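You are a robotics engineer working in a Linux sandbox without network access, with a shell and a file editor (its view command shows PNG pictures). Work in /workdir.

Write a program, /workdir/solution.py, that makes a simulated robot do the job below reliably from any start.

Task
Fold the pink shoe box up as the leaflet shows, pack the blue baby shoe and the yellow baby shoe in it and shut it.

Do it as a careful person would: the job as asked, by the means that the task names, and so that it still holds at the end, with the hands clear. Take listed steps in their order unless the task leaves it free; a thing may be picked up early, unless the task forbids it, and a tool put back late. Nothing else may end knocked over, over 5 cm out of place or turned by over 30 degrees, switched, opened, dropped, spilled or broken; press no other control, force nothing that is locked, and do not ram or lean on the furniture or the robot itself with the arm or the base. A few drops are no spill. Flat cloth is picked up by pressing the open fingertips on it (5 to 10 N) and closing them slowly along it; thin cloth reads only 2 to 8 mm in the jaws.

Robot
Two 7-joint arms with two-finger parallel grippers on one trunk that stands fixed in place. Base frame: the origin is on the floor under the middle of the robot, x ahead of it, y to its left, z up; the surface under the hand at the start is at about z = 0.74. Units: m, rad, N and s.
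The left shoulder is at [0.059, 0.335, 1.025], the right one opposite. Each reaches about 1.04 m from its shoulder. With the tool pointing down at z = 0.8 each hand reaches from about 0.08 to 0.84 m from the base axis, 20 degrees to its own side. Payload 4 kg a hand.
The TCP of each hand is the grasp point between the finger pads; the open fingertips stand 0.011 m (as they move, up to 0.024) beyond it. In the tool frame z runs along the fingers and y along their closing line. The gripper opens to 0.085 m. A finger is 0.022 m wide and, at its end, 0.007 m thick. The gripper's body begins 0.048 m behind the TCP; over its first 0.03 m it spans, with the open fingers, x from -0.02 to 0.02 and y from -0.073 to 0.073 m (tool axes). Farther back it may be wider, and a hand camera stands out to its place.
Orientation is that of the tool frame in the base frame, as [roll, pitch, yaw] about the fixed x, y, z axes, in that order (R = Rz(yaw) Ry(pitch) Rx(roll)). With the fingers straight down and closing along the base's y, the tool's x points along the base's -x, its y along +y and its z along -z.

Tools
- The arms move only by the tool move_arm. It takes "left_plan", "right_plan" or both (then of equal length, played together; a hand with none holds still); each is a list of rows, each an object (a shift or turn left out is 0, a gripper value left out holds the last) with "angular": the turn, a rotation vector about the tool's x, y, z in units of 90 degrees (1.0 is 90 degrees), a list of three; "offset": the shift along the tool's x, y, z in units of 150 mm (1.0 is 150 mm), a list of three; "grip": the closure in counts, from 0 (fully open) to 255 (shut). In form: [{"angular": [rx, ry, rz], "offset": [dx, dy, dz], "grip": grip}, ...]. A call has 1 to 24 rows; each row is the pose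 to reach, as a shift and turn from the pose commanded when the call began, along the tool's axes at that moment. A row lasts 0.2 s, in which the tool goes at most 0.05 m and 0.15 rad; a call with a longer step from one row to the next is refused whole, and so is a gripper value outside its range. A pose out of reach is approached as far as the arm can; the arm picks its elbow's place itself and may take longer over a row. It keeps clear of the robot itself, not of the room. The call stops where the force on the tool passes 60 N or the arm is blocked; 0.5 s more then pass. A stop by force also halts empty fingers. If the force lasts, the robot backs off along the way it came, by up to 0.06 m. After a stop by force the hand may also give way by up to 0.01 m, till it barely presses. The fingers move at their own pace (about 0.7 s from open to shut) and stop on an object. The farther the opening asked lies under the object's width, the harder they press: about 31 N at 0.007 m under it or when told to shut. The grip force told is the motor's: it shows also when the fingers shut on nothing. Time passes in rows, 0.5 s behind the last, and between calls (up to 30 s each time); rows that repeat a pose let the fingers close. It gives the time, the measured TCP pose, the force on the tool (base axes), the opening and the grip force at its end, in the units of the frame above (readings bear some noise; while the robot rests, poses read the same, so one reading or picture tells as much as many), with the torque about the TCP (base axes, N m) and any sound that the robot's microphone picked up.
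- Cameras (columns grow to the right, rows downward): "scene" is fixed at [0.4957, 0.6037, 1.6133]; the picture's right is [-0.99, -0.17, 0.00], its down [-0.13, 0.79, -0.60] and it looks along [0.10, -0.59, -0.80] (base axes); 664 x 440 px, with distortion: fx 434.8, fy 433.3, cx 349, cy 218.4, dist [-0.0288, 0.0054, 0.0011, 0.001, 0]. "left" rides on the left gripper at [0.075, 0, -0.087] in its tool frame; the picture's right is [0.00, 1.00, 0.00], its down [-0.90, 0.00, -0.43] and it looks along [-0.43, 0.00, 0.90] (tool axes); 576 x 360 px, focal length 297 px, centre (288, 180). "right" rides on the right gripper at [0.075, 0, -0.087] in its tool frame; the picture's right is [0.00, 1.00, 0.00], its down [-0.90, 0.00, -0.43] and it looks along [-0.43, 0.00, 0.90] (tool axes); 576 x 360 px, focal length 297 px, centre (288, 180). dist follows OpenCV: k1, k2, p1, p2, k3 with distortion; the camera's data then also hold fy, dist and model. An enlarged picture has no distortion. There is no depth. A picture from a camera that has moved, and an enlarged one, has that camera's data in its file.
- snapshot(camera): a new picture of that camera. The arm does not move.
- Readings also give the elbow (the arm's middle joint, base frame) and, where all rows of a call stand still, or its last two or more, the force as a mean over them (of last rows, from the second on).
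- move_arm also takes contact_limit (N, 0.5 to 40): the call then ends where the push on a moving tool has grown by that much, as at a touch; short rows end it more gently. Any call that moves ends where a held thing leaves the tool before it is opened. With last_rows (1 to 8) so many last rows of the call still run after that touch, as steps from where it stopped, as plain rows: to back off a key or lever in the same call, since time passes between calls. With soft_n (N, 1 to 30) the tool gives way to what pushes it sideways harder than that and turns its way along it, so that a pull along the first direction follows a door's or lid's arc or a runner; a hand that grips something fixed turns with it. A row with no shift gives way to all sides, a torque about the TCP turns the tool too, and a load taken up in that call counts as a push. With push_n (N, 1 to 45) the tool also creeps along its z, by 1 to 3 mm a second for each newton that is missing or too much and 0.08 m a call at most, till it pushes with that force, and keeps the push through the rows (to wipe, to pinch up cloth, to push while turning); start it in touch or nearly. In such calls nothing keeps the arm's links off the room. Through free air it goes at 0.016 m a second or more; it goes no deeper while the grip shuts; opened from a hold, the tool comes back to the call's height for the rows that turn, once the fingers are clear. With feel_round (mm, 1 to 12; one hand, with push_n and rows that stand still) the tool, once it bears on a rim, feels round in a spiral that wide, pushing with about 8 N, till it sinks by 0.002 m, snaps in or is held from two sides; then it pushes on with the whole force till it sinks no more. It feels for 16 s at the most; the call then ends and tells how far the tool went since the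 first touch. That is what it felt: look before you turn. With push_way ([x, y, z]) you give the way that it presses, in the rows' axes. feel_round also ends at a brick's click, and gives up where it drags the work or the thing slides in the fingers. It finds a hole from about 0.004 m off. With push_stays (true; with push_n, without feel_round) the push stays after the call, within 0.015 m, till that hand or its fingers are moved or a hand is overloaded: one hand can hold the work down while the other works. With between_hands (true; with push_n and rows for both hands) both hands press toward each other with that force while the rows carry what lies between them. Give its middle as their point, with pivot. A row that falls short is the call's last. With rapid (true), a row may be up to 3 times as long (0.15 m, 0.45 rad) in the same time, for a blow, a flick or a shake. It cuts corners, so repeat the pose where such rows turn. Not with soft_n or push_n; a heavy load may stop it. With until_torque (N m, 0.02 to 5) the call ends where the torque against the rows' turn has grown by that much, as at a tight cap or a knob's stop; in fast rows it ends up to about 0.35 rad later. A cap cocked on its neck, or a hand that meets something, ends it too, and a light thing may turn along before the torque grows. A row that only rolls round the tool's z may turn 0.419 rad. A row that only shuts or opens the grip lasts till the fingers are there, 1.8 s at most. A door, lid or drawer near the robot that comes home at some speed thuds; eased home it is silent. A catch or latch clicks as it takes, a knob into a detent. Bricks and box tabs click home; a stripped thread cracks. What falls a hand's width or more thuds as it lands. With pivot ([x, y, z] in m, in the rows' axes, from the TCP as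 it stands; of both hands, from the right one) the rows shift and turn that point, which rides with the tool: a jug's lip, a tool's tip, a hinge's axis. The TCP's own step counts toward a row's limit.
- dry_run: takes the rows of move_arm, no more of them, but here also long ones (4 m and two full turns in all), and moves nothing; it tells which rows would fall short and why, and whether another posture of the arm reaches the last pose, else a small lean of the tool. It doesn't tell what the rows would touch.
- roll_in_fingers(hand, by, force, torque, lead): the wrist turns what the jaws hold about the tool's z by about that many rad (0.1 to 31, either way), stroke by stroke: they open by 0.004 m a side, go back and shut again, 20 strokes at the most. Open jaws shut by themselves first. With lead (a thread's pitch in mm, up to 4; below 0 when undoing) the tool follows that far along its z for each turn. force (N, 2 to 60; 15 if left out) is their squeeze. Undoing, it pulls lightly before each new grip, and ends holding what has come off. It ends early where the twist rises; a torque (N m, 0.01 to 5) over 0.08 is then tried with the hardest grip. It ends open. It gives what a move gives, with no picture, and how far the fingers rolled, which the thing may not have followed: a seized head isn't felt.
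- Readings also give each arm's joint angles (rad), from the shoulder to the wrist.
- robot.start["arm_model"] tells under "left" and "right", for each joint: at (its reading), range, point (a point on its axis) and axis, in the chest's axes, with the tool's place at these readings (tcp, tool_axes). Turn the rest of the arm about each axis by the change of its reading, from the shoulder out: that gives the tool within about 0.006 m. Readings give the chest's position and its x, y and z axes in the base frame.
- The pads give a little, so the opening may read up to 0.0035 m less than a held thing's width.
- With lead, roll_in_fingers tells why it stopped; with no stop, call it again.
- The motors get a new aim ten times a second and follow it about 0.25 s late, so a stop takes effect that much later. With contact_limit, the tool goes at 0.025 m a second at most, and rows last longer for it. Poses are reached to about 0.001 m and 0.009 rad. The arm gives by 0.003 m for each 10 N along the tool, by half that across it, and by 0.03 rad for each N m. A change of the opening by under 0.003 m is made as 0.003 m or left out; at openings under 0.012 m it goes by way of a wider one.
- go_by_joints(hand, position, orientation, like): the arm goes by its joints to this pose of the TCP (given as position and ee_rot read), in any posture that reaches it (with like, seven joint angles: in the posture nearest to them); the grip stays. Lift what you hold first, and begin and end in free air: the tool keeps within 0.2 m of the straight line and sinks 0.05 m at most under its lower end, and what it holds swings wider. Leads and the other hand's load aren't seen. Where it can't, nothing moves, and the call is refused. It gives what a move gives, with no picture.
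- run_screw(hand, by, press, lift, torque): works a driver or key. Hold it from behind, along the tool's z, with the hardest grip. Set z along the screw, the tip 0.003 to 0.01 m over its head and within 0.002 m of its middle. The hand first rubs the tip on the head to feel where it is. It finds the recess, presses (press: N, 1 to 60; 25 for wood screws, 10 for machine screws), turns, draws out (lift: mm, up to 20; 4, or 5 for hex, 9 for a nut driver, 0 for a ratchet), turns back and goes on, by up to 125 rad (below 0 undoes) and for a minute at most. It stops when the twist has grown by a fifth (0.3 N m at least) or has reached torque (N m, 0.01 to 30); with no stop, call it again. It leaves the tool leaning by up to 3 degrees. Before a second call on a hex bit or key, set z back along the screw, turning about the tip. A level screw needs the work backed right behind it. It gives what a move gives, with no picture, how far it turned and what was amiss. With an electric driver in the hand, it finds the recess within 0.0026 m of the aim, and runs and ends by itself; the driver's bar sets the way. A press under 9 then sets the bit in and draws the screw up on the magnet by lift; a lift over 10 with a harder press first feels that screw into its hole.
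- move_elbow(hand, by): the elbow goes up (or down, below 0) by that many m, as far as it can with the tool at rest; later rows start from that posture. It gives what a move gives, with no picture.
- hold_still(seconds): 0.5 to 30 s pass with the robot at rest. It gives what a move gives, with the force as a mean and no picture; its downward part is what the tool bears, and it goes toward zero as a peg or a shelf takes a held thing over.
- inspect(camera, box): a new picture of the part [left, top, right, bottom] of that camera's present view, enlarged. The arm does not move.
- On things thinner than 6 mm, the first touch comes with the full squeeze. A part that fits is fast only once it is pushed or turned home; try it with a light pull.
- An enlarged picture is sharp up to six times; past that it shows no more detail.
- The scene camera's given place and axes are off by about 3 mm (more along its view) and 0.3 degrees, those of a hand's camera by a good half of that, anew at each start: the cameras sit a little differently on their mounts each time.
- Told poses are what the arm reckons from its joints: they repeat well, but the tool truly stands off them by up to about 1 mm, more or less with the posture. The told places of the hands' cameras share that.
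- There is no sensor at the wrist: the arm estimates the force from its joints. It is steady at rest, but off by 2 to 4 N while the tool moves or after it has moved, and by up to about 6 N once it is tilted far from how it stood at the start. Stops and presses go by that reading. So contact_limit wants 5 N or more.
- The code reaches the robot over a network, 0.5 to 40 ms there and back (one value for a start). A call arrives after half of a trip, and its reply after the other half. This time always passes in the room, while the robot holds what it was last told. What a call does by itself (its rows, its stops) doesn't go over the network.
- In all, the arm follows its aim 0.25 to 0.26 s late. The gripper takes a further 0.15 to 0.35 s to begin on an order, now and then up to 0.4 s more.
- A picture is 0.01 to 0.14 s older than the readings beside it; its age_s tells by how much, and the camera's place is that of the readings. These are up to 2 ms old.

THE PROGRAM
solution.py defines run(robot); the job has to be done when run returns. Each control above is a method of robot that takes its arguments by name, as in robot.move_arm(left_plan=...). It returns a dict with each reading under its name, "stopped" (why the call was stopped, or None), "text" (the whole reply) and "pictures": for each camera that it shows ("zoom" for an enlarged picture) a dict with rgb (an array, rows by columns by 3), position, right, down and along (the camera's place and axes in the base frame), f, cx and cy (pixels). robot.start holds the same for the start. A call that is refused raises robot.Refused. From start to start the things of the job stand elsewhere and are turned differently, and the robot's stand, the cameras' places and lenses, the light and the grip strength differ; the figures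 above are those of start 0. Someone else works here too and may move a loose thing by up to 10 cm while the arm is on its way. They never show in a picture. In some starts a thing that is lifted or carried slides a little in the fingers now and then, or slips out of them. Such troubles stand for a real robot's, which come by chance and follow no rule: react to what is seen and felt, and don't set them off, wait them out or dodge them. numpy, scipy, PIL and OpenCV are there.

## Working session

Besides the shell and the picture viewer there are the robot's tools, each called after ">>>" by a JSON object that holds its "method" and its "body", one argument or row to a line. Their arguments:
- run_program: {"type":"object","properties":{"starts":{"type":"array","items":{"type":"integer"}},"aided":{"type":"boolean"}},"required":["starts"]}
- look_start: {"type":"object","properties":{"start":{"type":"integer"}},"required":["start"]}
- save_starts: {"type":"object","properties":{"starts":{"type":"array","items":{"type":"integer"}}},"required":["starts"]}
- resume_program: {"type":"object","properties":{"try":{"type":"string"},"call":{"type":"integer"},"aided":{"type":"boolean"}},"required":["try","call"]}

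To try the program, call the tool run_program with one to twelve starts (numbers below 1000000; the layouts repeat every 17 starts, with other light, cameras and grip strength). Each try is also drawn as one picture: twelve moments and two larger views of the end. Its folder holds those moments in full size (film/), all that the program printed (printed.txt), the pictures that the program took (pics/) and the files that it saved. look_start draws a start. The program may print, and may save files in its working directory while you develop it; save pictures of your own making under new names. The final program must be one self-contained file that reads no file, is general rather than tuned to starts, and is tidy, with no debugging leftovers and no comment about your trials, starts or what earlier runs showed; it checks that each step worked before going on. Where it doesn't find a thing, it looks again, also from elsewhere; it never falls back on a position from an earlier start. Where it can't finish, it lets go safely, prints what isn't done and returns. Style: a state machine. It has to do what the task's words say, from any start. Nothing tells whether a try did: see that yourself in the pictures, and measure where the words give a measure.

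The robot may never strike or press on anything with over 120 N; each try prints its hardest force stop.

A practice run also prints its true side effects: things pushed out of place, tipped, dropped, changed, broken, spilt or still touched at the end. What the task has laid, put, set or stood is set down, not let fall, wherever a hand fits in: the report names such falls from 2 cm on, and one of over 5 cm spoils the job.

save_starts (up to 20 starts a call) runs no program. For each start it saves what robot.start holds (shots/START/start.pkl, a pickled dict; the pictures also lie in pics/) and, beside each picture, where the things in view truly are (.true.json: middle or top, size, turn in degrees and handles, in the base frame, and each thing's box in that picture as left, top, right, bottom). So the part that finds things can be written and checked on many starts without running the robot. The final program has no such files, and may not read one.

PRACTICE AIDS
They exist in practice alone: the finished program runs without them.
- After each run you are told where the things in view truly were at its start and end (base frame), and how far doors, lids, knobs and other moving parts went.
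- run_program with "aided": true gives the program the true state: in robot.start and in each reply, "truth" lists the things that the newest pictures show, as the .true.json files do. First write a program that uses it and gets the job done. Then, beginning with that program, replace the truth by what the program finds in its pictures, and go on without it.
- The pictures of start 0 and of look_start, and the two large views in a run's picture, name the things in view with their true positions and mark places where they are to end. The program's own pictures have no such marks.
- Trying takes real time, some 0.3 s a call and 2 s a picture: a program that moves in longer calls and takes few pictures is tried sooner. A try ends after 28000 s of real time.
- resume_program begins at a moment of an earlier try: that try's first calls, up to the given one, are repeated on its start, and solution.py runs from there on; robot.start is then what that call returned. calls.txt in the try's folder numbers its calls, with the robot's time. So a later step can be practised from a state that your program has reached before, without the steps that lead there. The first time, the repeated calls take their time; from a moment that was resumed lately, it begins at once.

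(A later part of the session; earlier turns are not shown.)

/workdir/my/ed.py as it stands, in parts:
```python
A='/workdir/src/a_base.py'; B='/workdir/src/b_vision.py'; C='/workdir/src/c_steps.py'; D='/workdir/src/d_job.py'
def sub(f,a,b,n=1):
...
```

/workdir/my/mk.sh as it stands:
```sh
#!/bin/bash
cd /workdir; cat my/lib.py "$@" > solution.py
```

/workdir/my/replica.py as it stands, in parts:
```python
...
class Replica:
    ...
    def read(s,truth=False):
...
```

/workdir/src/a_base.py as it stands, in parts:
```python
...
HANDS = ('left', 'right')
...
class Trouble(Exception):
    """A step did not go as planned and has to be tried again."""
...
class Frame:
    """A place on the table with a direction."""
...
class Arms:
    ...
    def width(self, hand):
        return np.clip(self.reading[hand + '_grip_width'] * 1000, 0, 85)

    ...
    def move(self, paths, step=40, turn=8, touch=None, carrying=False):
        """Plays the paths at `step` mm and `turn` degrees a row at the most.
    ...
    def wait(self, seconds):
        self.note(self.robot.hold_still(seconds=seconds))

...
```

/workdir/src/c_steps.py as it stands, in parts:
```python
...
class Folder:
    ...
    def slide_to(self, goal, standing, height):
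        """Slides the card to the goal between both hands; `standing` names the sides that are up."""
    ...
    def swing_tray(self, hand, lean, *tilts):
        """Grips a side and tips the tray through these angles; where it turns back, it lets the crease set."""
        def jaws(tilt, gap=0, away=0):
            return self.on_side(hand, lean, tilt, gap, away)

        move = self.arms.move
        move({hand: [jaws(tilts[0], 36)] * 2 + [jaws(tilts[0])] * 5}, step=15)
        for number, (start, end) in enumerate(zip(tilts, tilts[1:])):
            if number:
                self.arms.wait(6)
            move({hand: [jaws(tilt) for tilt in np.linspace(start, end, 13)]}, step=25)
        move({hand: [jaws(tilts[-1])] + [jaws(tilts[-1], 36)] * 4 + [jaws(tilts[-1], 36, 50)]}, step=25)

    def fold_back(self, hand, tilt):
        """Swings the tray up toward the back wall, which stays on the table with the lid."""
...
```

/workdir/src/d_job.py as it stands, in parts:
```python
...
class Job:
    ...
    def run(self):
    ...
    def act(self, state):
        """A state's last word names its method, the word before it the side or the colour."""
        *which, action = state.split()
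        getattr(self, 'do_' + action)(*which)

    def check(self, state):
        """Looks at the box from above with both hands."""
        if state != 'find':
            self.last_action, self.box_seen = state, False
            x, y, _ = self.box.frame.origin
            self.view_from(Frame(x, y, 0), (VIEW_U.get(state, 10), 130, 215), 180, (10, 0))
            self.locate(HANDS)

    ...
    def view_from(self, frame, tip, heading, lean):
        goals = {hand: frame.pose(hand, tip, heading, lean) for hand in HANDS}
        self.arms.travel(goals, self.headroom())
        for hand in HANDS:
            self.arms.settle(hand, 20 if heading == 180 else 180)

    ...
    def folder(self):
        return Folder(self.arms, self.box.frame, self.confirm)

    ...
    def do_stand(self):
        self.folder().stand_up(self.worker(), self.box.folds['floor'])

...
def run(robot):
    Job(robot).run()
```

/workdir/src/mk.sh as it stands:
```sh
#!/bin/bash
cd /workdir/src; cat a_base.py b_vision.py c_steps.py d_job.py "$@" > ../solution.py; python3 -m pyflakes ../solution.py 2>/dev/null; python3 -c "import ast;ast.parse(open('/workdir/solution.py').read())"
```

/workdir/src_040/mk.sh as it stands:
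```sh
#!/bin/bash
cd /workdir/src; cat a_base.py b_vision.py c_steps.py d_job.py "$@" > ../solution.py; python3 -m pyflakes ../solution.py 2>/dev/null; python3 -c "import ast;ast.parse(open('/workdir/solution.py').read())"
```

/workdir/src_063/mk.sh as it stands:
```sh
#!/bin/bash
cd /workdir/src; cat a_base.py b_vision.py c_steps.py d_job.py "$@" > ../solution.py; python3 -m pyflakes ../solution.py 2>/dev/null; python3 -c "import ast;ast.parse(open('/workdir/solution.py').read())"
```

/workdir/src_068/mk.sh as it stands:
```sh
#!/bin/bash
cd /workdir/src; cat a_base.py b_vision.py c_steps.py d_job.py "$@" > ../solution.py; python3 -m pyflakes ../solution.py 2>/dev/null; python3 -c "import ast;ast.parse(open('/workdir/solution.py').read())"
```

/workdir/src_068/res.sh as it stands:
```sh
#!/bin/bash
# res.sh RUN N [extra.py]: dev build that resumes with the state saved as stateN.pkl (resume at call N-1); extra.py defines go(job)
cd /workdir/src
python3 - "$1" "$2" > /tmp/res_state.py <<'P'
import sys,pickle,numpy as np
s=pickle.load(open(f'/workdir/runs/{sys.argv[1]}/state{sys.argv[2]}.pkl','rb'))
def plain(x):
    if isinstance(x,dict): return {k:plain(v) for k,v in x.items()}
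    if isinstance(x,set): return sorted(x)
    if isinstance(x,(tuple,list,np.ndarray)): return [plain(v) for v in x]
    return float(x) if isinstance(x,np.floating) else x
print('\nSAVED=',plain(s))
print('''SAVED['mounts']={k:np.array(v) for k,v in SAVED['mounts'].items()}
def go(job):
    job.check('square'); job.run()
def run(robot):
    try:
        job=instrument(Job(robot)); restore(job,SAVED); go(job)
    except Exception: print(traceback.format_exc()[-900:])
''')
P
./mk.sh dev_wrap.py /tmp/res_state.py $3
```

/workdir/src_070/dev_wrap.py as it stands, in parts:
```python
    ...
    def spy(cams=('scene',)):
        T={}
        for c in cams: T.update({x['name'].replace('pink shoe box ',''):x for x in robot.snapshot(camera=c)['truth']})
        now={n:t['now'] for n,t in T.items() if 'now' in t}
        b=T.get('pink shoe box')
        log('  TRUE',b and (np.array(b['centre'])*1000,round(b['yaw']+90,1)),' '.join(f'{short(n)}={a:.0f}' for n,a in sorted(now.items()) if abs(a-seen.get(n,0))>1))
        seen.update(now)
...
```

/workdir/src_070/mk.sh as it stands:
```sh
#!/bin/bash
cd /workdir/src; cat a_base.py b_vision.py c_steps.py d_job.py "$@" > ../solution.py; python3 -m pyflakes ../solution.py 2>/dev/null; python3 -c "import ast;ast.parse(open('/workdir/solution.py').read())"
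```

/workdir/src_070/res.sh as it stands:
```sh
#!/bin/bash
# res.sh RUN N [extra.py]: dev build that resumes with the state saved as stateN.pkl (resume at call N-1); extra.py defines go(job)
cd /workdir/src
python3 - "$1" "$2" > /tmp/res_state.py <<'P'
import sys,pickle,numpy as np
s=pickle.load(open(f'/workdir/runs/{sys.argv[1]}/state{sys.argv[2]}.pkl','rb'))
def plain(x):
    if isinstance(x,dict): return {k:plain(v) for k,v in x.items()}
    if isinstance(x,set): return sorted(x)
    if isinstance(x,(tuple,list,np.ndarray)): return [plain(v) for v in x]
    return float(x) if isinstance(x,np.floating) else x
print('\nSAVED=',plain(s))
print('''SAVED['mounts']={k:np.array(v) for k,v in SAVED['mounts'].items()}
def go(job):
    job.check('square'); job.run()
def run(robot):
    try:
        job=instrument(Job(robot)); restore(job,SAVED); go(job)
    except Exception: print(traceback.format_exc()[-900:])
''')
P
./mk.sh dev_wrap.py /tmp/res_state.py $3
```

```bash
cd /workdir; python3 - <<'P'
p='src/c_steps.py'; s=open(p).read()
s=s.replace('''                self.arms.wait(6)
            move({hand: [jaws(tilt) for tilt in np.linspace(start, end, 13)]}, step=25)
''','''                self.arms.wait(6)
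            if self.arms.width(hand) < 1:
                raise Trouble('the side is not in the jaws')
            move({hand: [jaws(tilt) for tilt in np.linspace(start, end, 13)]}, step=25, carrying=True)
''')
open(p,'w').write(s)
P
grep -B1 -A1 "left the tool" runs/073_start6[45]/log.txt | cut -c1-170 | head -12
cat > src/x8.py <<'P'
def go(job):
    job.check('square')
    job.do_stand(); job.check('back')
    print('after self-right', {k: round(v) for k, v in job.box.folds.items() if k in ('floor','back')}, job.box_seen)
    for st in ('back','left wing'):
        job.tries[st]+=1; job.act(st); job.check(st)
    f=job.box.frame
    job.folder().slide_to(Frame(f.origin[0]+35,f.origin[1]+45,12), HANDS, 195)
    job.view_from(Frame(*f.origin[:2],0),(115,130,215),180,(10,0))
    job.spy()
    job.run()
P
src/res.sh 073_start64 252 x8.py
```

```text
runs/073_start64/log.txt-  TRUE (array([394., -32., 741.]), 0.0) IW=49 LS=90 RS=90 WT=70
runs/073_start64/log.txt:  TEXT 200 ['stopped in row 5 (right hand): the held thing left the tool; the commanded pose is now the']
runs/073_start64/log.txt-201 250.5 r q [327.1 -62.5 766.3  89.8   0.    0.   28. ] give [0.5 1.  0.8] w 28.8 F [0.9 1.2 3.9] j [ 33  35 -16 118  19  30  26]
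--
runs/073_start65/log.txt-  TRUE (array([392.,  31., 741.]), 0.0) IW=50 LS=90 RS=90 WT=70
runs/073_start65/log.txt:  TEXT 175 ['stopped in row 5 (left hand): the held thing left the tool; the commanded pose is now the ']
runs/073_start65/log.txt-176 212.7 l q [325.7  60.5 766.3 270.3   0.    0.   28. ] give [ 0.3 -0.2  0.1] w 28.6 F [1.5 2.3 1.6] j [ 33  35 -17 118  20  30  25]
```

>>> {"method": "resume_program", "body": {
  "try": "073_start64",
  "call": 251,
  "aided": true
}}

```text
start 64: the program ran to its end; ended at 663 s after 322 calls; force stops 0; side effects: none; picture: runs/074_start64/film.png
truly, at the start (base frame, m): pink shoe box middle [0.525, -0.114, 0.741], turned -60.0 degrees; blue baby shoe middle [0.492, 0.157, 0.755], turned -1.0 degrees; pink shoe box inside top [0.527, -0.114, 0.743], turned -60.0 degrees; yellow baby shoe middle [0.475, -0.378, 0.755], turned 35.0 degrees; pink shoe box right front ear middle [0.5, -0.271, 0.741], turned to -0.0 degrees (shut 90.0, open 0.0); pink shoe box right side middle [0.587, -0.221, 0.741], turned to 0.0 degrees (shut 90.0, open 0.0); pink shoe box left side middle [0.464, -0.008, 0.741], turned to 0.0 degrees (shut 90.0, open 0.0); pink shoe box left back ear middle [0.55, 0.042, 0.741], turned to 0.0 degrees (shut 90.0, open 0.0); pink shoe box right back ear middle [0.673, -0.171, 0.741], turned to 0.0 degrees (shut 90.0, open 0.0); pink shoe box front wall middle [0.438, -0.165, 0.741], turned to -0.0 degrees (shut 90.0, open 0.0); pink shoe box wall top middle [0.412, -0.18, 0.741], turned to -0.0 degrees (shut 90.0, open 0.0); pink shoe box inner wall middle [0.386, -0.194, 0.741], turned to -0.0 degrees (shut 90.0, open 0.0); pink shoe box left front ear middle [0.377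, -0.058, 0.741], turned to -0.0 degrees (shut 90.0, open 0.0); pink shoe box left lid wing middle [0.642, 0.082, 0.741], turned to 0.0 degrees (shut 90.0, open 0.0); pink shoe box back wall middle [0.612, -0.064, 0.741], turned to -0.0 degrees (shut 90.0, open 0.0); pink shoe box lid middle [0.695, -0.016, 0.741], turned to 0.0 degrees (shut 90.0, open 0.0)
truly, at the end (base frame, m): pink shoe box middle [0.39, -0.027, 0.741], turned -91.0 degrees; pink shoe box inside top [0.391, -0.027, 0.743], turned -91.0 degrees; pink shoe box left lid wing middle [0.396, 0.063, 0.771], turned to 94.4 degrees (shut 90.0, open 0.0); pink shoe box right lid wing middle [0.393, -0.118, 0.771], turned to 93.7 degrees (shut 90.0, open 0.0); pink shoe box left side middle [0.391, 0.069, 0.768], turned to 89.8 degrees (shut 90.0, open 0.0); pink shoe box right side middle [0.388, -0.124, 0.768], turned to 89.9 degrees (shut 90.0, open 0.0); pink shoe box lid middle [0.397, -0.027, 0.791], turned to 94.9 degrees (shut 90.0, open 0.0); pink shoe box wall top middle [0.319, -0.026, 0.795], turned to 90.3 degrees (shut 90.0, open 0.0); pink shoe box back wall middle [0.465, -0.028, 0.768], turned to 87.8 degrees (shut 90.0, open 0.0); pink shoe box inner wall middle [0.322, -0.026, 0.768], turned to 88.9 degrees (shut 90.0, open 0.0); pink shoe box lid flap middle [0.327, -0.026, 0.766], turned to 84.8 degrees (shut 90.0, open 0.0); pink shoe box front wall middle [0.315, -0.026, 0.768], turned to 89.5 degrees (shut 90.0, open 0.0); duster middle [0.614, 0.405, 0.759], its own corners [[0.683, 0.45, 0.741], [0.662, 0.376, 0.758], [0.524, 0.354, 0.741], [0.527, 0.437, 0.751]], 24% lying open
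truly, parts that move: pink shoe box right front ear turns from 90 (shut) to 0 (open) degrees: -0 at the start, -27.9 to 145.5 on the way, 89.6 at the end; pink shoe box right side turns from 90 (shut) to 0 (open) degrees: 0 at the start, 0 to 146.9 on the way, 89.9 at the end; pink shoe box left side turns from 90 (shut) to 0 (open) degrees: 0 at the start, 0 to 146.9 on the way, 89.8 at the end; pink shoe box left back ear turns from 90 (shut) to 0 (open) degrees: 0 at the start, -27.9 to 147.7 on the way, 89.5 at the end; pink shoe box right back ear turns from 90 (shut) to 0 (open) degrees: 0 at the start, -27.9 to 147.8 on the way, 89.5 at the end; pink shoe box front wall turns from 90 (shut) to 0 (open) degrees: -0 at the start, -0.1 to 90.5 on the way, 89.5 at the end; pink shoe box wall top turns from 90 (shut) to 0 (open) degrees: -0 at the start, -0.6 to 91 on the way, 90.3 at the end; pink shoe box inner wall turns from 90 (shut) to 0 (open) degrees: -0 at the start, -1.3 to 109.3 on the way, 88.9 at the end
after self-right {'floor': -1, 'back': 36} True
The box is folded, packed and shut.
```

```bash
cd /workdir; grep -E "^STATE|TEXT|LOOK|TRUE.*=" runs/074_start64/log.txt | cut -c1-150 | head -70
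```

```text
  TRUE (array([411., -32., 788.]), 0.0) BW=38 FW=90 IW=88 LBE=86 LFE=90 LS=90 RBE=85 RFE=90 RS=89 WT=91
LOOK 1 n 5 misfit before [0.023, 0.01]
STATE square v 1 n 5 t 316.1 seen True ok False [392.8 -32.7] 0.1 LS=90 LFE=90 LBE=84 RS=89 RFE=90 RBE=83 front=90 ridge=90 inner=90 floor=39 back=-0 
LOOK 2 n 9 misfit before [0.0, 0.0]
  TRUE (array([395., -33., 742.]), 0.0) BW=37
LOOK 3 n 24 misfit before [0.293, 0.277]
STATE back v 3 n 24 t 332.8 seen True ok True [393.9 -33.5] -0.1 RBE=85 floor=-1 back=36 y[  77 -345   42] b[117 232   0] mis [0.0, 0.0] agr 134966
LOOK 4 n 28 misfit before [0.0, 0.0]
  TRUE (array([409., -33., 783.]), 0.0) BW=35
  TRUE (array([469., -33., 816.]), 0.0) BW=88 LBE=90 RBE=90
  TRUE (array([413., -33., 788.]), 0.0) BW=39 LBE=86 RBE=86
LOOK 5 n 47 misfit before [0.226, 0.214]
STATE back v 5 n 47 t 362.0 seen True ok True [394.6 -33.1] -0.2 floor=40 back=-0 y[  78 -345   43] b[116 232   0] mis [0.0, 0.0] agr 114703
LOOK 6 n 52 misfit before [0.0, 0.0]
  TRUE (array([414., -32., 789.]), -1.0) LLW=60
  TRUE (array([414., -32., 789.]), -1.0) LLW=43
  TRUE (array([414., -32., 789.]), -1.0) LLW=162
  TRUE (array([414., -32., 789.]), -1.0) LLW=95
LOOK 7 n 71 misfit before [0.019, 0.018]
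STATE left wing v 7 n 71 t 394.2 seen True ok True [396.  -31.6] -0.8 LW=95 y[  79 -346   43] b[112 231   1] mis [0.0, 0.0] agr 112408
LOOK 8 n 75 misfit before [0.0, 0.0]
  TRUE (array([425., -30., 785.]), -4.0) BW=37
LOOK 9 n 93 misfit before [0.43, 0.509, 0.704]
STATE find v 9 n 93 t 414.8 seen True ok False [439.9  15. ] 8.4 LFE=94 LBE=53 ridge=94 floor=36 y[ -19 -398   29] b[ 96 175 -10] mis [0.0, 0.0] agr 4
LOOK 10 n 97 misfit before [0.0, 0.0]
LOOK 11 n 111 misfit before [0.274, 0.327]
STATE stand v 11 n 111 t 436.8 seen True ok True [439.5  15.4] 8.4 floor=-0 back=36 lid=0 y[ -27 -393   36] b[ 95 171  -8] mis [0.0, 0.0] agr 93109
LOOK 12 n 116 misfit before [0.0]
LOOK 13 n 134 misfit before [0.0, 0.0]
STATE clear v 13 n 134 t 456.1 seen True ok False [439.7  15.5] 8.5  y[ -27 -394   37] b[121 217  -8] mis [0.0, 0.0] agr 93273
LOOK 14 n 139 misfit before [0.0, 0.0]
  TEXT 144 ['stopped in row 10 (left hand): the held thing left the tool; the commanded pose is now the']
LOOK 15 n 153 misfit before [0.0, 0.0]
STATE square v 15 n 153 t 476.3 seen True ok False [389.7 -28.6] 0.2  y[  79 -348   43] b[137 273   2] mis [0.0, 0.0] agr 93224
LOOK 16 n 157 misfit before [0.0, 0.0]
  TRUE (array([466., -28., 816.]), 0.0) BW=89 LBE=90 RBE=90
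  TRUE (array([410., -28., 789.]), 0.0) BW=40 LBE=86 RBE=86
LOOK 17 n 176 misfit before [0.246, 0.217]
STATE back v 17 n 176 t 502.9 seen True ok True [390.9 -28.2] 0.2 floor=40 back=-1 y[  79 -350   42] b[139 274   0] mis [0.0, 0.0] agr 112276
LOOK 18 n 181 misfit before [0.0, 0.0]
  TRUE (array([411., -29., 789.]), 1.0) RLW=56
  TRUE (array([411., -29., 789.]), 1.0) RLW=42
  TRUE (array([411., -29., 789.]), 1.0) RLW=160
  TRUE (array([411., -29., 789.]), 1.0) RLW=94
LOOK 19 n 200 misfit before [0.019, 0.017]
STATE right wing v 19 n 200 t 535.7 seen True ok True [392.5 -29.6] 0.6 RW=94 y[  75 -349   42] b[140 275  -1] mis [0.0, 0.0] agr 110104
LOOK 20 n 204 misfit before [0.0, 0.0]
  TRUE (array([411., -29., 789.]), 0.0) LF=61
  TRUE (array([411., -29., 789.]), 0.0) LF=102
  TRUE (array([411., -29., 789.]), 0.0) LF=54
LOOK 21 n 221 misfit before [0.006, 0.003]
STATE flap v 21 n 221 t 557.3 seen True ok True [391.9 -29.5] -0.0 flap=51 y[  79 -348   42] b[138 276   0] mis [0.0, 0.0] agr 111131
LOOK 22 n 225 misfit before [0.0, 0.0]
LOOK 23 n 239 misfit before [0.363, 0.362]
STATE stand v 23 n 239 t 571.9 seen True ok True [391.3 -30.1] -0.1 floor=-0 back=38 y[  80 -346   43] b[135 277   2] mis [0.0, 0.0] agr 94632
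LOOK 24 n 244 misfit before [0.0]
LOOK 25 n 262 misfit before [0.0, 0.0]
STATE blue shoe v 25 n 262 t 592.7 seen True ok False [391.5 -30. ] -0.1  y[  80 -346   41] b[ 6 36  0] mis [0.0, 0.0] agr 85416
LOOK 26 n 267 misfit before [0.0]
LOOK 27 n 285 misfit before [0.0, 0.0]
STATE yellow shoe v 27 n 285 t 614.9 seen True ok False [391.6 -30.1] -0.1  b[ 6 36  0] y[  0 -37   2] mis [0.0, 0.0] agr 77161
LOOK 28 n 289 misfit before [0.0, 0.0]
  TRUE (array([394., -30., 742.]), 0.0) BW=69 LBE=88 lid=3 RBE=88
  TRUE (array([394., -30., 741.]), 0.0) BW=90 LBE=90 lid=28 RBE=90
  TRUE (array([394., -28., 742.]), 0.0) lid=34
  TRUE (array([394., -29., 741.]), 0.0) lid=64
  TRUE (array([393., -28., 741.]), -1.0) BW=86 lid=69 LF=113
  TRUE (array([393., -28., 741.]), 0.0) BW=87 lid=79 LF=116
  TRUE (array([391., -28., 741.]), -1.0) LF=95
  TRUE (array([390., -27., 741.]), -1.0) lid=90 LF=89
```

```bash
cd /workdir; src/mk.sh; python3 -m pyflakes solution.py; awk 'length>120' solution.py; wc -l solution.py; md5sum solution.py; rm -rf src_075; cp -r src src_075; cp solution.py solution_075.py; diff solution_070.py solution.py
```

```text
1362 solution.py
94d39d5e0142cdadbb9f1505d2c9e35e  solution.py
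8,9c8,10
< The lid's wings and flap need the table as a support for that, so they are
< creased while the lid still lies flat, just before the back wall is raised.
---
> The folds are made in the leaflet's order. The lid's wings and flap need the
> table as a support, so the back wall is folded by swinging the tray up while
> the lid stays down; once they are folded too, the box is rocked upright.
253a255
>     """The floor and the back wall share a crease; the fold of each is its angle to the table."""
260c262
<         'floor': Panel(None, (1, 0), symmetric([(FLOOR_U, FLOOR_V), (-FLOOR_U, FLOOR_V)])),
---
>         'floor': Panel(None, (-1, 0), symmetric([(FLOOR_U, FLOOR_V), (-FLOOR_U, FLOOR_V)])),
264c266
<         'back': Panel('floor', (1, 0), symmetric([(FLOOR_U, 97.2), (LID_START, 97.2)])),
---
>         'back': Panel(None, (1, 0), symmetric([(FLOOR_U, 97.2), (LID_START, 97.2)])),
604a607,611
> def on_tray(tilt, along, up):
>     """A u, w point over the floor, `along` from the back crease, with the floor tipped up by `tilt`."""
>     return [FLOOR_U, SKIN] + along * back_and_up(tilt) + up * back_and_up(tilt + 90)
> 
> 
791a799,823
>     def on_side(self, hand, lean, tilt, gap, away=0):
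>         """The jaws stand across a side of the tipped tray; `lean` is taken against the tray."""
>         u, w = on_tray(tilt, 50 - away * sin(lean), 30 + away * cos(lean))
>         return self.box.pose(hand, (u, FLOOR_V, w), 180, (tilt + lean, 0), gap)
> 
>     def swing_tray(self, hand, lean, *tilts):
>         """Grips a side and tips the tray through these angles; where it turns back, it lets the crease set."""
>         def jaws(tilt, gap=0, away=0):
>             return self.on_side(hand, lean, tilt, gap, away)
> 
>         move = self.arms.move
>         move({hand: [jaws(tilts[0], 36)] * 2 + [jaws(tilts[0])] * 5}, step=15)
>         for number, (start, end) in enumerate(zip(tilts, tilts[1:])):
>             if number:
>                 self.arms.wait(6)
>             if self.arms.width(hand) < 1:
>                 raise Trouble('the side is not in the jaws')
>             move({hand: [jaws(tilt) for tilt in np.linspace(start, end, 13)]}, step=25, carrying=True)
>         move({hand: [jaws(tilts[-1])] + [jaws(tilts[-1], 36)] * 4 + [jaws(tilts[-1], 36, 50)]}, step=25)
> 
>     def fold_back(self, hand, tilt):
>         """Swings the tray up toward the back wall, which stays on the table with the lid."""
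>         self.hold_and_approach(hand, self.on_side(hand, -10, tilt, 36, 45), (200, 45), 180, (22, 12), 6, 125)
>         self.swing_tray(hand, -48, tilt, 90, 40)
> 
814,826c846,849
<     def raise_back(self, hand, start, top=84, lean=17):
<         """Lifts the lid by a wing, which stands the back wall up."""
<         def on_wing(back, gap, away=0):
<             u, w = on_lid(back, back, 80 + away * sin(lean), 18 + away * cos(lean))
<             return self.box.pose(hand, (u, LID_V - SKIN - 0.06 * away, w), 180, (lean - back, -4), gap)
< 
<         move = self.arms.move
<         self.hold_and_approach(hand, on_wing(start, 36, 45), (-30, 30), 180, (-6, 8))
<         move({hand: [on_wing(start, 36)] + [on_wing(start, 0)] * 5}, step=15)
<         move({hand: [on_wing(back, 0) for back in np.linspace(start, top, 13)]}, step=25)
<         self.arms.wait(4)
<         move({hand: [on_wing(back, 0) for back in np.linspace(top, 44, 5)]
<               + [on_wing(44, 36)] * 4 + [on_wing(44, 36, 50)]}, step=25)
---
>     def stand_up(self, hand, tilt):
>         """Rocks the box back onto its floor."""
>         self.approach({hand: self.on_side(hand, -20, tilt, 36, 45)}, 150)
>         self.swing_tray(hand, -20, tilt, 0)
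1013c1036
< WORK = ('left side', 'right side', 'left ears', 'right ears', 'front', 'left wing', 'right wing', 'flap', 'back',
---
> WORK = ('left side', 'right side', 'left ears', 'right ears', 'front', 'back', 'left wing', 'right wing', 'flap',
1015c1038
< STATES = ('find', 'clear', 'square', 'calibrate', *WORK)
---
> STATES = ('find', 'stand', 'clear', 'square', 'calibrate', *WORK)
1019c1042
< VIEW_U = {'front': -40, 'left wing': 115, 'right wing': 115, 'flap': 115}  # where to look from
---
> VIEW_U = {'front': -40, 'back': 115, 'left wing': 115, 'right wing': 115, 'flap': 115}  # where to look from
1025a1049
>     either_way = {'floor': (-20, 36, 90), 'back': (-20, 0, 90)}
1027,1028c1051,1053
<              'flap': {'flap': (36, 51, 90)},
<              'back': {'back': (26, 36, 90), 'lid': (-20, 0, 60)},
---
>              'back': {'floor': (28, 36, 90), 'back': (-10, 0, 10)},
>              'flap': {'flap': (36, 51, 90), **either_way},
>              'stand': {'floor': (-10, 0, 10), 'back': (0, 36, 90), 'lid': (-20, 0, 60)},
1034c1059
<         rests[f'{hand} wing'] = {f'{hand} wing': (87, 94, 125)}
---
>         rests[f'{hand} wing'] = {f'{hand} wing': (87, 94, 125), **either_way}
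1080a1106,1109
>         if state == 'stand':
>             return self.box.folds.get('floor', 0) < 10 or self.on_bench() and 'flap' not in self.done
>         if state == 'back':
>             return 'flap' in self.done or self.at_rest(state, self.box)
1189c1218
<         if 'back' in self.done:
---
>         if 'flap' in self.done:
1269a1299,1303
>     def do_back(self):
>         """The hand on the far side swings the tray: the near one would have to fold up too tightly."""
>         folds, hand = self.box.folds, 'left' if self.box.frame.origin[1] < 0 else 'right'
>         self.folder().fold_back(hand, max(0, folds.get('floor', 0) + folds.get('back', 0)))
> 
1276,1277c1310,1311
<     def do_back(self):
<         self.folder().raise_back(self.worker(), max(0, self.box.folds.get('back', 0)))
---
>     def do_stand(self):
>         self.folder().stand_up(self.worker(), self.box.folds['floor'])
python3.13: No module named pyflakes
```

>>> {"method": "run_program", "body": {
  "starts": [94,95,96,97,98,99,100,101,102,103,104,105]
}}

```text
start 94: the program ran to its end; ended at 466 s after 244 calls; force stops 0; side effects: none; picture: runs/075_start94/film.png
truly, at the start (base frame, m): pink shoe box middle [0.533, -0.041, 0.741], turned -126.0 degrees; blue baby shoe middle [0.44, 0.238, 0.755], turned 173.0 degrees; pink shoe box inside top [0.535, -0.042, 0.743], turned -126.0 degrees; yellow baby shoe middle [0.404, -0.268, 0.755], turned -59.0 degrees; pink shoe box right back ear middle [0.541, -0.199, 0.741], turned to 0.0 degrees (shut 90.0, open 0.0); pink shoe box right side middle [0.46, -0.14, 0.741], turned to 0.0 degrees (shut 90.0, open 0.0); pink shoe box left front ear middle [0.525, 0.117, 0.741], turned to -0.0 degrees (shut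 90.0, open 0.0); pink shoe box right lid wing middle [0.628, -0.249, 0.741], turned to 0.0 degrees (shut 90.0, open 0.0); pink shoe box inner wall middle [0.404, 0.054, 0.741], turned to 0.0 degrees (shut 90.0, open 0.0); pink shoe box wall top middle [0.428, 0.036, 0.741], turned to -0.0 degrees (shut 90.0, open 0.0); pink shoe box back wall middle [0.614, -0.101, 0.741], turned to -0.0 degrees (shut 90.0, open 0.0); pink shoe box front wall middle [0.452, 0.019, 0.741], turned to -0.0 degrees (shut 90.0, open 0.0); pink shoe box right front ear middle [0.38, -0.081, 0.741], turned to -0.0 degrees (shut 90.0, open 0.0); pink shoe box lid middle [0.691, -0.157, 0.741], turned to 0.0 degrees (shut 90.0, open 0.0); pink shoe box left side middle [0.606, 0.058, 0.741], turned to 0.0 degrees (shut 90.0, open 0.0); pink shoe box lid flap middle [0.765, -0.211, 0.741], turned to 0.0 degrees (shut 90.0, open 0.0)
truly, at the end (base frame, m): pink shoe box middle [0.394, -0.002, 0.741], turned -88.0 degrees; pink shoe box inside top [0.395, -0.002, 0.743], turned -88.0 degrees; pink shoe box left lid wing middle [0.395, 0.088, 0.771], turned to 94.5 degrees (shut 90.0, open 0.0); pink shoe box right lid wing middle [0.401, -0.093, 0.771], turned to 94.1 degrees (shut 90.0, open 0.0); pink shoe box right side middle [0.397, -0.099, 0.768], turned to 89.8 degrees (shut 90.0, open 0.0); pink shoe box left side middle [0.39, 0.094, 0.768], turned to 90.0 degrees (shut 90.0, open 0.0); pink shoe box lid middle [0.401, -0.002, 0.791], turned to 94.9 degrees (shut 90.0, open 0.0); pink shoe box wall top middle [0.323, -0.005, 0.794], turned to 93.5 degrees (shut 90.0, open 0.0); pink shoe box back wall middle [0.469, 0.0, 0.768], turned to 87.8 degrees (shut 90.0, open 0.0); pink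 shoe box inner wall middle [0.326, -0.004, 0.768], turned to 85.7 degrees (shut 90.0, open 0.0); pink shoe box lid flap middle [0.331, -0.004, 0.766], turned to 84.8 degrees (shut 90.0, open 0.0); pink shoe box front wall middle [0.319, -0.005, 0.768], turned to 89.5 degrees (shut 90.0, open 0.0)
truly, parts that move: pink shoe box right back ear turns from 90 (shut) to 0 (open) degrees: 0 at the start, -28.2 to 146.8 on the way, 89.5 at the end; pink shoe box right side turns from 90 (shut) to 0 (open) degrees: 0 at the start, 0 to 147 on the way, 89.8 at the end; pink shoe box left front ear turns from 90 (shut) to 0 (open) degrees: -0 at the start, -29.1 to 146.6 on the way, 89.6 at the end; pink shoe box right lid wing turns from 90 (shut) to 0 (open) degrees: 0 at the start, 0 to 161.6 on the way, 94.1 at the end; pink shoe box inner wall turns from 90 (shut) to 0 (open) degrees: 0 at the start, -3.4 to 108.9 on the way, 85.7 at the end; pink shoe box wall top turns from 90 (shut) to 0 (open) degrees: -0 at the start, -2.8 to 95.3 on the way, 93.5 at the end; pink shoe box back wall turns from 90 (shut) to 0 (open) degrees: -0 at the start, -0 to 90.5 on the way, 87.8 at the end; pink shoe box front wall turns from 90 (shut) to 0 (open) degrees: -0 at the start, -0 to 90.7 on the way, 89.5 at the end
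The box is folded, packed and shut.

start 95: the program ran to its end; ended at 461 s after 244 calls; force stops 0; side effects: none; picture: runs/075_start95/film.png
truly, at the start (base frame, m): pink shoe box middle [0.374, -0.026, 0.741], turned -58.0 degrees; blue baby shoe middle [0.356, 0.256, 0.755], turned -124.0 degrees; pink shoe box inside top [0.375, -0.025, 0.743], turned -58.0 degrees; yellow baby shoe middle [0.361, -0.313, 0.755], turned -143.0 degrees; pink shoe box left back ear middle [0.394, 0.131, 0.741], turned to 0.0 degrees (shut 90.0, open 0.0); pink shoe box left lid wing middle [0.484, 0.174, 0.741], turned to 0.0 degrees (shut 90.0, open 0.0); pink shoe box right front ear middle [0.354, -0.184, 0.741], turned to -0.0 degrees (shut 90.0, open 0.0); pink shoe box back wall middle [0.459, 0.027, 0.741], turned to -0.0 degrees (shut 90.0, open 0.0); pink shoe box right side middle [0.439, -0.131, 0.741], turned to 0.0 degrees (shut 90.0, open 0.0); pink shoe box lid middle [0.54, 0.078, 0.741], turned to 0.0 degrees (shut 90.0, open 0.0); pink shoe box left side middle [0.309, 0.078, 0.741], turned to 0.0 degrees (shut 90.0, open 0.0); pink shoe box lid flap middle [0.618, 0.126, 0.741], turned to 0.0 degrees (shut 90.0, open 0.0); pink shoe box right back ear middle [0.524, -0.078, 0.741], turned to 0.0 degrees (shut 90.0, open 0.0); pink shoe box right lid wing middle [0.603, -0.016, 0.741], turned to 0.0 degrees (shut 90.0, open 0.0); pink shoe box left front ear middle [0.224, 0.025, 0.741], turned to -0.0 degrees (shut 90.0, open 0.0); pink shoe box front wall middle [0.288, -0.08, 0.741], turned to -0.0 degrees (shut 90.0, open 0.0)
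truly, at the end (base frame, m): pink shoe box middle [0.39, -0.011, 0.741], turned -91.0 degrees; pink shoe box inside top [0.392, -0.011, 0.743], turned -91.0 degrees; pink shoe box left lid wing middle [0.397, 0.079, 0.771], turned to 94.3 degrees (shut 90.0, open 0.0); pink shoe box right lid wing middle [0.393, -0.101, 0.771], turned to 94.5 degrees (shut 90.0, open 0.0); pink shoe box left side middle [0.392, 0.086, 0.768], turned to 89.8 degrees (shut 90.0, open 0.0); pink shoe box right side middle [0.388, -0.107, 0.768], turned to 89.9 degrees (shut 90.0, open 0.0); pink shoe box lid middle [0.397, -0.011, 0.791], turned to 94.9 degrees (shut 90.0, open 0.0); pink shoe box wall top middle [0.319, -0.009, 0.794], turned to 93.4 degrees (shut 90.0, open 0.0); pink shoe box back wall middle [0.465, -0.013, 0.768], turned to 87.8 degrees (shut 90.0, open 0.0); pink shoe box inner wall middle [0.323, -0.009, 0.768], turned to 85.8 degrees (shut 90.0, open 0.0); pink shoe box lid flap middle [0.327, -0.009, 0.766], turned to 84.8 degrees (shut 90.0, open 0.0); pink shoe box front wall middle [0.316, -0.009, 0.768], turned to 89.5 degrees (shut 90.0, open 0.0)
truly, parts that move: pink shoe box left back ear turns from 90 (shut) to 0 (open) degrees: 0 at the start, -29.7 to 147.5 on the way, 89.5 at the end; pink shoe box left lid wing turns from 90 (shut) to 0 (open) degrees: 0 at the start, 0 to 161.9 on the way, 94.3 at the end; pink shoe box right front ear turns from 90 (shut) to 0 (open) degrees: -0 at the start, -28.1 to 148 on the way, 89.6 at the end; pink shoe box back wall turns from 90 (shut) to 0 (open) degrees: -0 at the start, -0.1 to 90.5 on the way, 87.8 at the end; pink shoe box right side turns from 90 (shut) to 0 (open) degrees: 0 at the start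, 0 to 147 on the way, 89.9 at the end; pink shoe box lid turns from 90 (shut) to 0 (open) degrees: 0 at the start, -0.2 to 95 on the way, 94.9 at the end; pink shoe box left side turns from 90 (shut) to 0 (open) degrees: 0 at the start, 0 to 147.4 on the way, 89.8 at the end; pink shoe box lid flap turns from 90 (shut) to 0 (open) degrees: 0 at the start, 0 to 113.4 on the way, 84.8 at the end
The box is folded, packed and shut.

start 96: the program ran to its end; ended at 472 s after 244 calls; force stops 0; side effects: none; picture: runs/075_start96/film.png
truly, at the start (base frame, m): pink shoe box middle [0.499, -0.011, 0.741], turned -117.0 degrees; blue baby shoe middle [0.519, 0.291, 0.755], turned 117.0 degrees; pink shoe box inside top [0.501, -0.012, 0.743], turned -117.0 degrees; yellow baby shoe middle [0.493, -0.294, 0.755], turned -120.0 degrees; pink shoe box right back ear middle [0.532, -0.166, 0.741], turned to 0.0 degrees (shut 90.0, open 0.0); pink shoe box right side middle [0.443, -0.121, 0.741], turned to 0.0 degrees (shut 90.0, open 0.0); pink shoe box right lid wing middle [0.626, -0.202, 0.741], turned to 0.0 degrees (shut 90.0, open 0.0); pink shoe box left front ear middle [0.466, 0.144, 0.741], turned to -0.0 degrees (shut 90.0, open 0.0); pink shoe box back wall middle [0.589, -0.057, 0.741], turned to -0.0 degrees (shut 90.0, open 0.0); pink shoe box left side middle [0.556, 0.098, 0.741], turned to 0.0 degrees (shut 90.0, open 0.0); pink shoe box right front ear middle [0.354, -0.075, 0.741], turned to -0.0 degrees (shut 90.0, open 0.0); pink shoe box lid middle [0.674, -0.101, 0.741], turned to 0.0 degrees (shut 90.0, open 0.0); pink shoe box wall top middle [0.383, 0.048, 0.741], turned to -0.0 degrees (shut 90.0, open 0.0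); pink shoe box inner wall middle [0.357, 0.062, 0.741], turned to -0.0 degrees (shut 90.0, open 0.0); pink shoe box front wall middle [0.41, 0.035, 0.741], turned to -0.0 degrees (shut 90.0, open 0.0); pink shoe box lid flap middle [0.755, -0.142, 0.741], turned to 0.0 degrees (shut 90.0, open 0.0)
truly, at the end (base frame, m): pink shoe box inside top [0.392, 0.0, 0.743], turned -89.0 degrees; pink shoe box right lid wing middle [0.396, -0.091, 0.771], turned to 94.9 degrees (shut 90.0, open 0.0); pink shoe box left lid wing middle [0.393, 0.091, 0.771], turned to 93.2 degrees (shut 90.0, open 0.0); pink shoe box right side middle [0.392, -0.097, 0.768], turned to 90.4 degrees (shut 90.0, open 0.0); pink shoe box left side middle [0.388, 0.096, 0.768], turned to 89.8 degrees (shut 90.0, open 0.0); pink shoe box lid middle [0.397, 0.0, 0.791], turned to 94.9 degrees (shut 90.0, open 0.0); pink shoe box wall top middle [0.319, -0.002, 0.794], turned to 91.4 degrees (shut 90.0, open 0.0); pink shoe box back wall middle [0.465, 0.001, 0.768], turned to 87.8 degrees (shut 90.0, open 0.0); pink shoe box inner wall middle [0.323, -0.002, 0.768], turned to 87.8 degrees (shut 90.0, open 0.0); pink shoe box lid flap middle [0.327, -0.002, 0.766], turned to 84.8 degrees (shut 90.0, open 0.0); pink shoe box front wall middle [0.316, -0.002, 0.768], turned to 89.5 degrees (shut 90.0, open 0.0)
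truly, parts that move: pink shoe box right back ear turns from 90 (shut) to 0 (open) degrees: 0 at the start, -31.9 to 145.6 on the way, 89.5 at the end; pink shoe box right side turns from 90 (shut) to 0 (open) degrees: 0 at the start, 0 to 147.9 on the way, 90.4 at the end; pink shoe box right lid wing turns from 90 (shut) to 0 (open) degrees: 0 at the start, 0 to 162.5 on the way, 94.9 at the end; pink shoe box left front ear turns from 90 (shut) to 0 (open) degrees: -0 at the start, -27.9 to 146.2 on the way, 89.6 at the end; pink shoe box back wall turns from 90 (shut) to 0 (open) degrees: -0 at the start, -0.2 to 90.5 on the way, 87.8 at the end; pink shoe box left side turns from 90 (shut) to 0 (open) degrees: 0 at the start, 0 to 146.8 on the way, 89.8 at the end; pink shoe box right front ear turns from 90 (shut) to 0 (open) degrees: -0 at the start, -32 to 147.2 on the way, 89.6 at the end; pink shoe box lid turns from 90 (shut) to 0 (open) degrees: 0 at the start, -0.3 to 94.9 on the way, 94.9 at the end
The box is folded, packed and shut.

start 97: the program ran to its end; ended at 456 s after 241 calls; force stops 0; side effects: none; picture: runs/075_start97/film.png
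truly, at the start (base frame, m): pink shoe box middle [0.544, 0.053, 0.741], turned -94.0 degrees; blue baby shoe middle [0.452, 0.314, 0.755], turned -102.0 degrees; pink shoe box inside top [0.546, 0.053, 0.743], turned -94.0 degrees; yellow baby shoe middle [0.455, -0.322, 0.755], turned -84.0 degrees; pink shoe box left side middle [0.552, 0.176, 0.741], turned to 0.0 degrees (shut 90.0, open 0.0); pink shoe box left front ear middle [0.453, 0.183, 0.741], turned to -0.0 degrees (shut 90.0, open 0.0); pink shoe box left back ear middle [0.652, 0.17, 0.741], turned to 0.0 degrees (shut 90.0, open 0.0); duster middle [0.614, 0.505, 0.759], its own corners [[0.683, 0.55, 0.741], [0.662, 0.476, 0.758], [0.524, 0.454, 0.741], [0.527, 0.537, 0.751]], 24% lying open; pink shoe box right side middle [0.537, -0.069, 0.741], turned to 0.0 degrees (shut 90.0, open 0.0); pink shoe box right front ear middle [0.437, -0.063, 0.741], turned to -0.0 degrees (shut 90.0, open 0.0); pink shoe box right back ear middle [0.636, -0.076, 0.741], turned to 0.0 degrees (shut 90.0, open 0.0); pink shoe box left lid wing middle [0.751, 0.152, 0.741], turned to 0.0 degrees (shut 90.0, open 0.0); pink shoe box front wall middle [0.444, 0.06, 0.741], turned to -0.0 degrees (shut 90.0, open 0.0); pink shoe box wall top middle [0.414, 0.062, 0.741], turned to -0.0 degrees (shut 90.0, open 0.0); pink shoe box back wall middle [0.645, 0.047, 0.741], turned to -0.0 degrees (shut 90.0, open 0.0); pink shoe box inner wall middle [0.385, 0.064, 0.741], turned to 0.0 degrees (shut 90.0, open 0.0)
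truly, at the end (base frame, m): pink shoe box inside top [0.393, 0.001, 0.743], turned -89.0 degrees; pink shoe box right lid wing middle [0.398, -0.089, 0.771], turned to 94.7 degrees (shut 90.0, open 0.0); pink shoe box left lid wing middle [0.395, 0.092, 0.771], turned to 94.1 degrees (shut 90.0, open 0.0); pink shoe box right side middle [0.393, -0.095, 0.768], turned to 90.1 degrees (shut 90.0, open 0.0); pink shoe box left side middle [0.39, 0.098, 0.768], turned to 90.0 degrees (shut 90.0, open 0.0); pink shoe box lid middle [0.399, 0.001, 0.791], turned to 94.9 degrees (shut 90.0, open 0.0); pink shoe box wall top middle [0.321, 0.0, 0.794], turned to 93.8 degrees (shut 90.0, open 0.0); pink shoe box back wall middle [0.467, 0.002, 0.768], turned to 87.8 degrees (shut 90.0, open 0.0); pink shoe box inner wall middle [0.325, 0.0, 0.768], turned to 85.4 degrees (shut 90.0, open 0.0); pink shoe box lid flap middle [0.329, 0.0, 0.766], turned to 84.8 degrees (shut 90.0, open 0.0); pink shoe box front wall middle [0.317, 0.0, 0.768], turned to 89.5 degrees (shut 90.0, open 0.0)
truly, parts that move: pink shoe box left side turns from 90 (shut) to 0 (open) degrees: 0 at the start, 0 to 146.7 on the way, 90 at the end; pink shoe box left front ear turns from 90 (shut) to 0 (open) degrees: -0 at the start, -27.9 to 146.2 on the way, 89.6 at the end; pink shoe box left back ear turns from 90 (shut) to 0 (open) degrees: 0 at the start, -27.9 to 147.4 on the way, 89.5 at the end; pink shoe box right side turns from 90 (shut) to 0 (open) degrees: 0 at the start, 0 to 148.3 on the way, 90.1 at the end; pink shoe box right front ear turns from 90 (shut) to 0 (open) degrees: -0 at the start, -34.1 to 144.1 on the way, 89.6 at the end; pink shoe box right back ear turns from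 90 (shut) to 0 (open) degrees: 0 at the start, -34 to 146.6 on the way, 89.5 at the end; pink shoe box left lid wing turns from 90 (shut) to 0 (open) degrees: 0 at the start, 0 to 161.6 on the way, 94.1 at the end; pink shoe box front wall turns from 90 (shut) to 0 (open) degrees: -0 at the start, -0.1 to 90.5 on the way, 89.5 at the end
The box is folded, packed and shut.

start 98: the program ran to its end; ended at 486 s after 257 calls; force stops 0; side effects: none; picture: runs/075_start98/film.png
truly, at the start (base frame, m): pink shoe box middle [0.525, -0.114, 0.741], turned -60.0 degrees; blue baby shoe middle [0.492, 0.157, 0.755], turned -1.0 degrees; pink shoe box inside top [0.527, -0.114, 0.743], turned -60.0 degrees; yellow baby shoe middle [0.475, -0.378, 0.755], turned 35.0 degrees; pink shoe box left back ear middle [0.55, 0.042, 0.741], turned to 0.0 degrees (shut 90.0, open 0.0); pink shoe box left lid wing middle [0.642, 0.082, 0.741], turned to 0.0 degrees (shut 90.0, open 0.0); pink shoe box left side middle [0.464, -0.008, 0.741], turned to 0.0 degrees (shut 90.0, open 0.0); pink shoe box back wall middle [0.612, -0.064, 0.741], turned to -0.0 degrees (shut 90.0, open 0.0); pink shoe box lid middle [0.695, -0.016, 0.741], turned to 0.0 degrees (shut 90.0, open 0.0); pink shoe box left front ear middle [0.377, -0.058, 0.741], turned to -0.0 degrees (shut 90.0, open 0.0); pink shoe box lid flap middle [0.774, 0.029, 0.741], turned to 0.0 degrees (shut 90.0, open 0.0); pink shoe box right front ear middle [0.5, -0.271, 0.741], turned to -0.0 degrees (shut 90.0, open 0.0); pink shoe box front wall middle [0.438, -0.165, 0.741], turned to -0.0 degrees (shut 90.0, open 0.0); pink shoe box inner wall middle [0.386, -0.194, 0.741], turned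 to -0.0 degrees (shut 90.0, open 0.0); pink shoe box wall top middle [0.412, -0.18, 0.741], turned to -0.0 degrees (shut 90.0, open 0.0); pink shoe box right back ear middle [0.673, -0.171, 0.741], turned to 0.0 degrees (shut 90.0, open 0.0)
truly, at the end (base frame, m): pink shoe box middle [0.391, -0.032, 0.741], turned -92.0 degrees; pink shoe box inside top [0.393, -0.032, 0.743], turned -92.0 degrees; pink shoe box left lid wing middle [0.398, 0.059, 0.771], turned to 93.5 degrees (shut 90.0, open 0.0); pink shoe box right lid wing middle [0.393, -0.123, 0.771], turned to 93.8 degrees (shut 90.0, open 0.0); pink shoe box left side middle [0.394, 0.065, 0.768], turned to 90.0 degrees (shut 90.0, open 0.0); pink shoe box right side middle [0.388, -0.128, 0.768], turned to 89.9 degrees (shut 90.0, open 0.0); pink shoe box lid middle [0.398, -0.032, 0.791], turned to 94.9 degrees (shut 90.0, open 0.0); pink shoe box wall top middle [0.32, -0.03, 0.795], turned to 89.6 degrees (shut 90.0, open 0.0); pink shoe box back wall middle [0.466, -0.034, 0.768], turned to 87.8 degrees (shut 90.0, open 0.0); pink shoe box inner wall middle [0.324, -0.03, 0.768], turned to 89.6 degrees (shut 90.0, open 0.0); pink shoe box lid flap middle [0.328, -0.03, 0.766], turned to 84.8 degrees (shut 90.0, open 0.0); pink shoe box front wall middle [0.317, -0.03, 0.768], turned to 89.5 degrees (shut 90.0, open 0.0); duster middle [0.614, 0.405, 0.759], its own corners [[0.683, 0.45, 0.741], [0.662, 0.376, 0.758], [0.524, 0.354, 0.741], [0.527, 0.437, 0.751]], 24% lying open
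truly, parts that move: pink shoe box left back ear turns from 90 (shut) to 0 (open) degrees: 0 at the start, -27.9 to 146.6 on the way, 89.5 at the end; pink shoe box left lid wing turns from 90 (shut) to 0 (open) degrees: 0 at the start, 0 to 160.5 on the way, 93.5 at the end; pink shoe box left side turns from 90 (shut) to 0 (open) degrees: 0 at the start, 0 to 146.8 on the way, 90 at the end; pink shoe box back wall turns from 90 (shut) to 0 (open) degrees: -0 at the start, -0.2 to 90.5 on the way, 87.8 at the end; pink shoe box lid turns from 90 (shut) to 0 (open) degrees: 0 at the start, -0.2 to 95 on the way, 94.9 at the end; pink shoe box left front ear turns from 90 (shut) to 0 (open) degrees: -0 at the start, -27.9 to 144.8 on the way, 89.6 at the end; pink shoe box lid flap turns from 90 (shut) to 0 (open) degrees: 0 at the start, 0 to 111.7 on the way, 84.8 at the end; pink shoe box right front ear turns from 90 (shut) to 0 (open) degrees: -0 at the start, -27.9 to 144.5 on the way, 89.6 at the end
The box is folded, packed and shut.

start 99: the program ran to its end; ended at 495 s after 257 calls; force stops 0; side effects: none; picture: runs/075_start99/film.png
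truly, at the start (base frame, m): pink shoe box middle [0.41, 0.033, 0.741], turned -63.0 degrees; blue baby shoe middle [0.384, 0.413, 0.755], turned -122.0 degrees; pink shoe box inside top [0.411, 0.034, 0.743], turned -63.0 degrees; yellow baby shoe middle [0.402, -0.229, 0.755], turned 110.0 degrees; pink shoe box left lid wing middle [0.536, 0.224, 0.741], turned to 0.0 degrees (shut 90.0, open 0.0); pink shoe box right side middle [0.466, -0.077, 0.741], turned to 0.0 degrees (shut 90.0, open 0.0); pink shoe box right front ear middle [0.377, -0.122, 0.741], turned to -0.0 degrees (shut 90.0, open 0.0); pink shoe box right back ear middle [0.555, -0.031, 0.741], turned to 0.0 degrees (shut 90.0, open 0.0); pink shoe box left back ear middle [0.443, 0.188, 0.741], turned to 0.0 degrees (shut 90.0, open 0.0); pink shoe box lid flap middle [0.665, 0.165, 0.741], turned to 0.0 degrees (shut 90.0, open 0.0); pink shoe box lid middle [0.584, 0.123, 0.741], turned to 0.0 degrees (shut 90.0, open 0.0); duster middle [0.514, 0.605, 0.759], its own corners [[0.583, 0.65, 0.741], [0.562, 0.576, 0.758], [0.424, 0.554, 0.741], [0.427, 0.636, 0.751]], 24% lying open; pink shoe box right lid wing middle [0.639, 0.025, 0.741], turned to 0.0 degrees (shut 90.0, open 0.0); pink shoe box front wall middle [0.32, -0.013, 0.741], turned to -0.0 degrees (shut 90.0, open 0.0); pink shoe box back wall middle [0.5, 0.079, 0.741], turned to -0.0 degrees (shut 90.0, open 0.0); pink shoe box left side middle [0.354, 0.142, 0.741], turned to 0.0 degrees (shut 90.0, open 0.0)
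truly, at the end (base frame, m): pink shoe box inside top [0.39, 0.035, 0.743], turned -89.0 degrees; pink shoe box right lid wing middle [0.395, -0.055, 0.771], turned to 93.8 degrees (shut 90.0, open 0.0); pink shoe box left lid wing middle [0.391, 0.126, 0.771], turned to 93.2 degrees (shut 90.0, open 0.0); pink shoe box right side middle [0.39, -0.061, 0.768], turned to 90.2 degrees (shut 90.0, open 0.0); pink shoe box left side middle [0.387, 0.132, 0.768], turned to 89.8 degrees (shut 90.0, open 0.0); pink shoe box lid middle [0.395, 0.035, 0.791], turned to 94.9 degrees (shut 90.0, open 0.0); pink shoe box wall top middle [0.317, 0.034, 0.794], turned to 92.5 degrees (shut 90.0, open 0.0); pink shoe box back wall middle [0.463, 0.037, 0.768], turned to 87.8 degrees (shut 90.0, open 0.0); pink shoe box inner wall middle [0.321, 0.034, 0.768], turned to 86.7 degrees (shut 90.0, open 0.0); pink shoe box lid flap middle [0.326, 0.034, 0.766], turned to 84.8 degrees (shut 90.0, open 0.0); pink shoe box front wall middle [0.314, 0.034, 0.768], turned to 89.5 degrees (shut 90.0, open 0.0)
truly, parts that move: pink shoe box left lid wing turns from 90 (shut) to 0 (open) degrees: 0 at the start, 0 to 160.2 on the way, 93.2 at the end; pink shoe box right side turns from 90 (shut) to 0 (open) degrees: 0 at the start, 0 to 147.8 on the way, 90.2 at the end; pink shoe box right front ear turns from 90 (shut) to 0 (open) degrees: -0 at the start, -31.7 to 145.7 on the way, 89.6 at the end; pink shoe box right back ear turns from 90 (shut) to 0 (open) degrees: 0 at the start, -31.7 to 147.5 on the way, 89.5 at the end; pink shoe box left back ear turns from 90 (shut) to 0 (open) degrees: 0 at the start, -27.9 to 147.2 on the way, 89.5 at the end; pink shoe box lid flap turns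 from 90 (shut) to 0 (open) degrees: 0 at the start, 0 to 112 on the way, 84.8 at the end; pink shoe box lid turns from 90 (shut) to 0 (open) degrees: 0 at the start, -0.2 to 95 on the way, 94.9 at the end; pink shoe box right lid wing turns from 90 (shut) to 0 (open) degrees: 0 at the start, 0 to 161.3 on the way, 93.8 at the end
yellow shoe: stopped in row 8 (right hand): the held thing left the tool; the commanded pose is now the measured one
The box is folded, packed and shut.

start 100: the program ran to its end; ended at 464 s after 244 calls; force stops 0; side effects: none; picture: runs/075_start100/film.png
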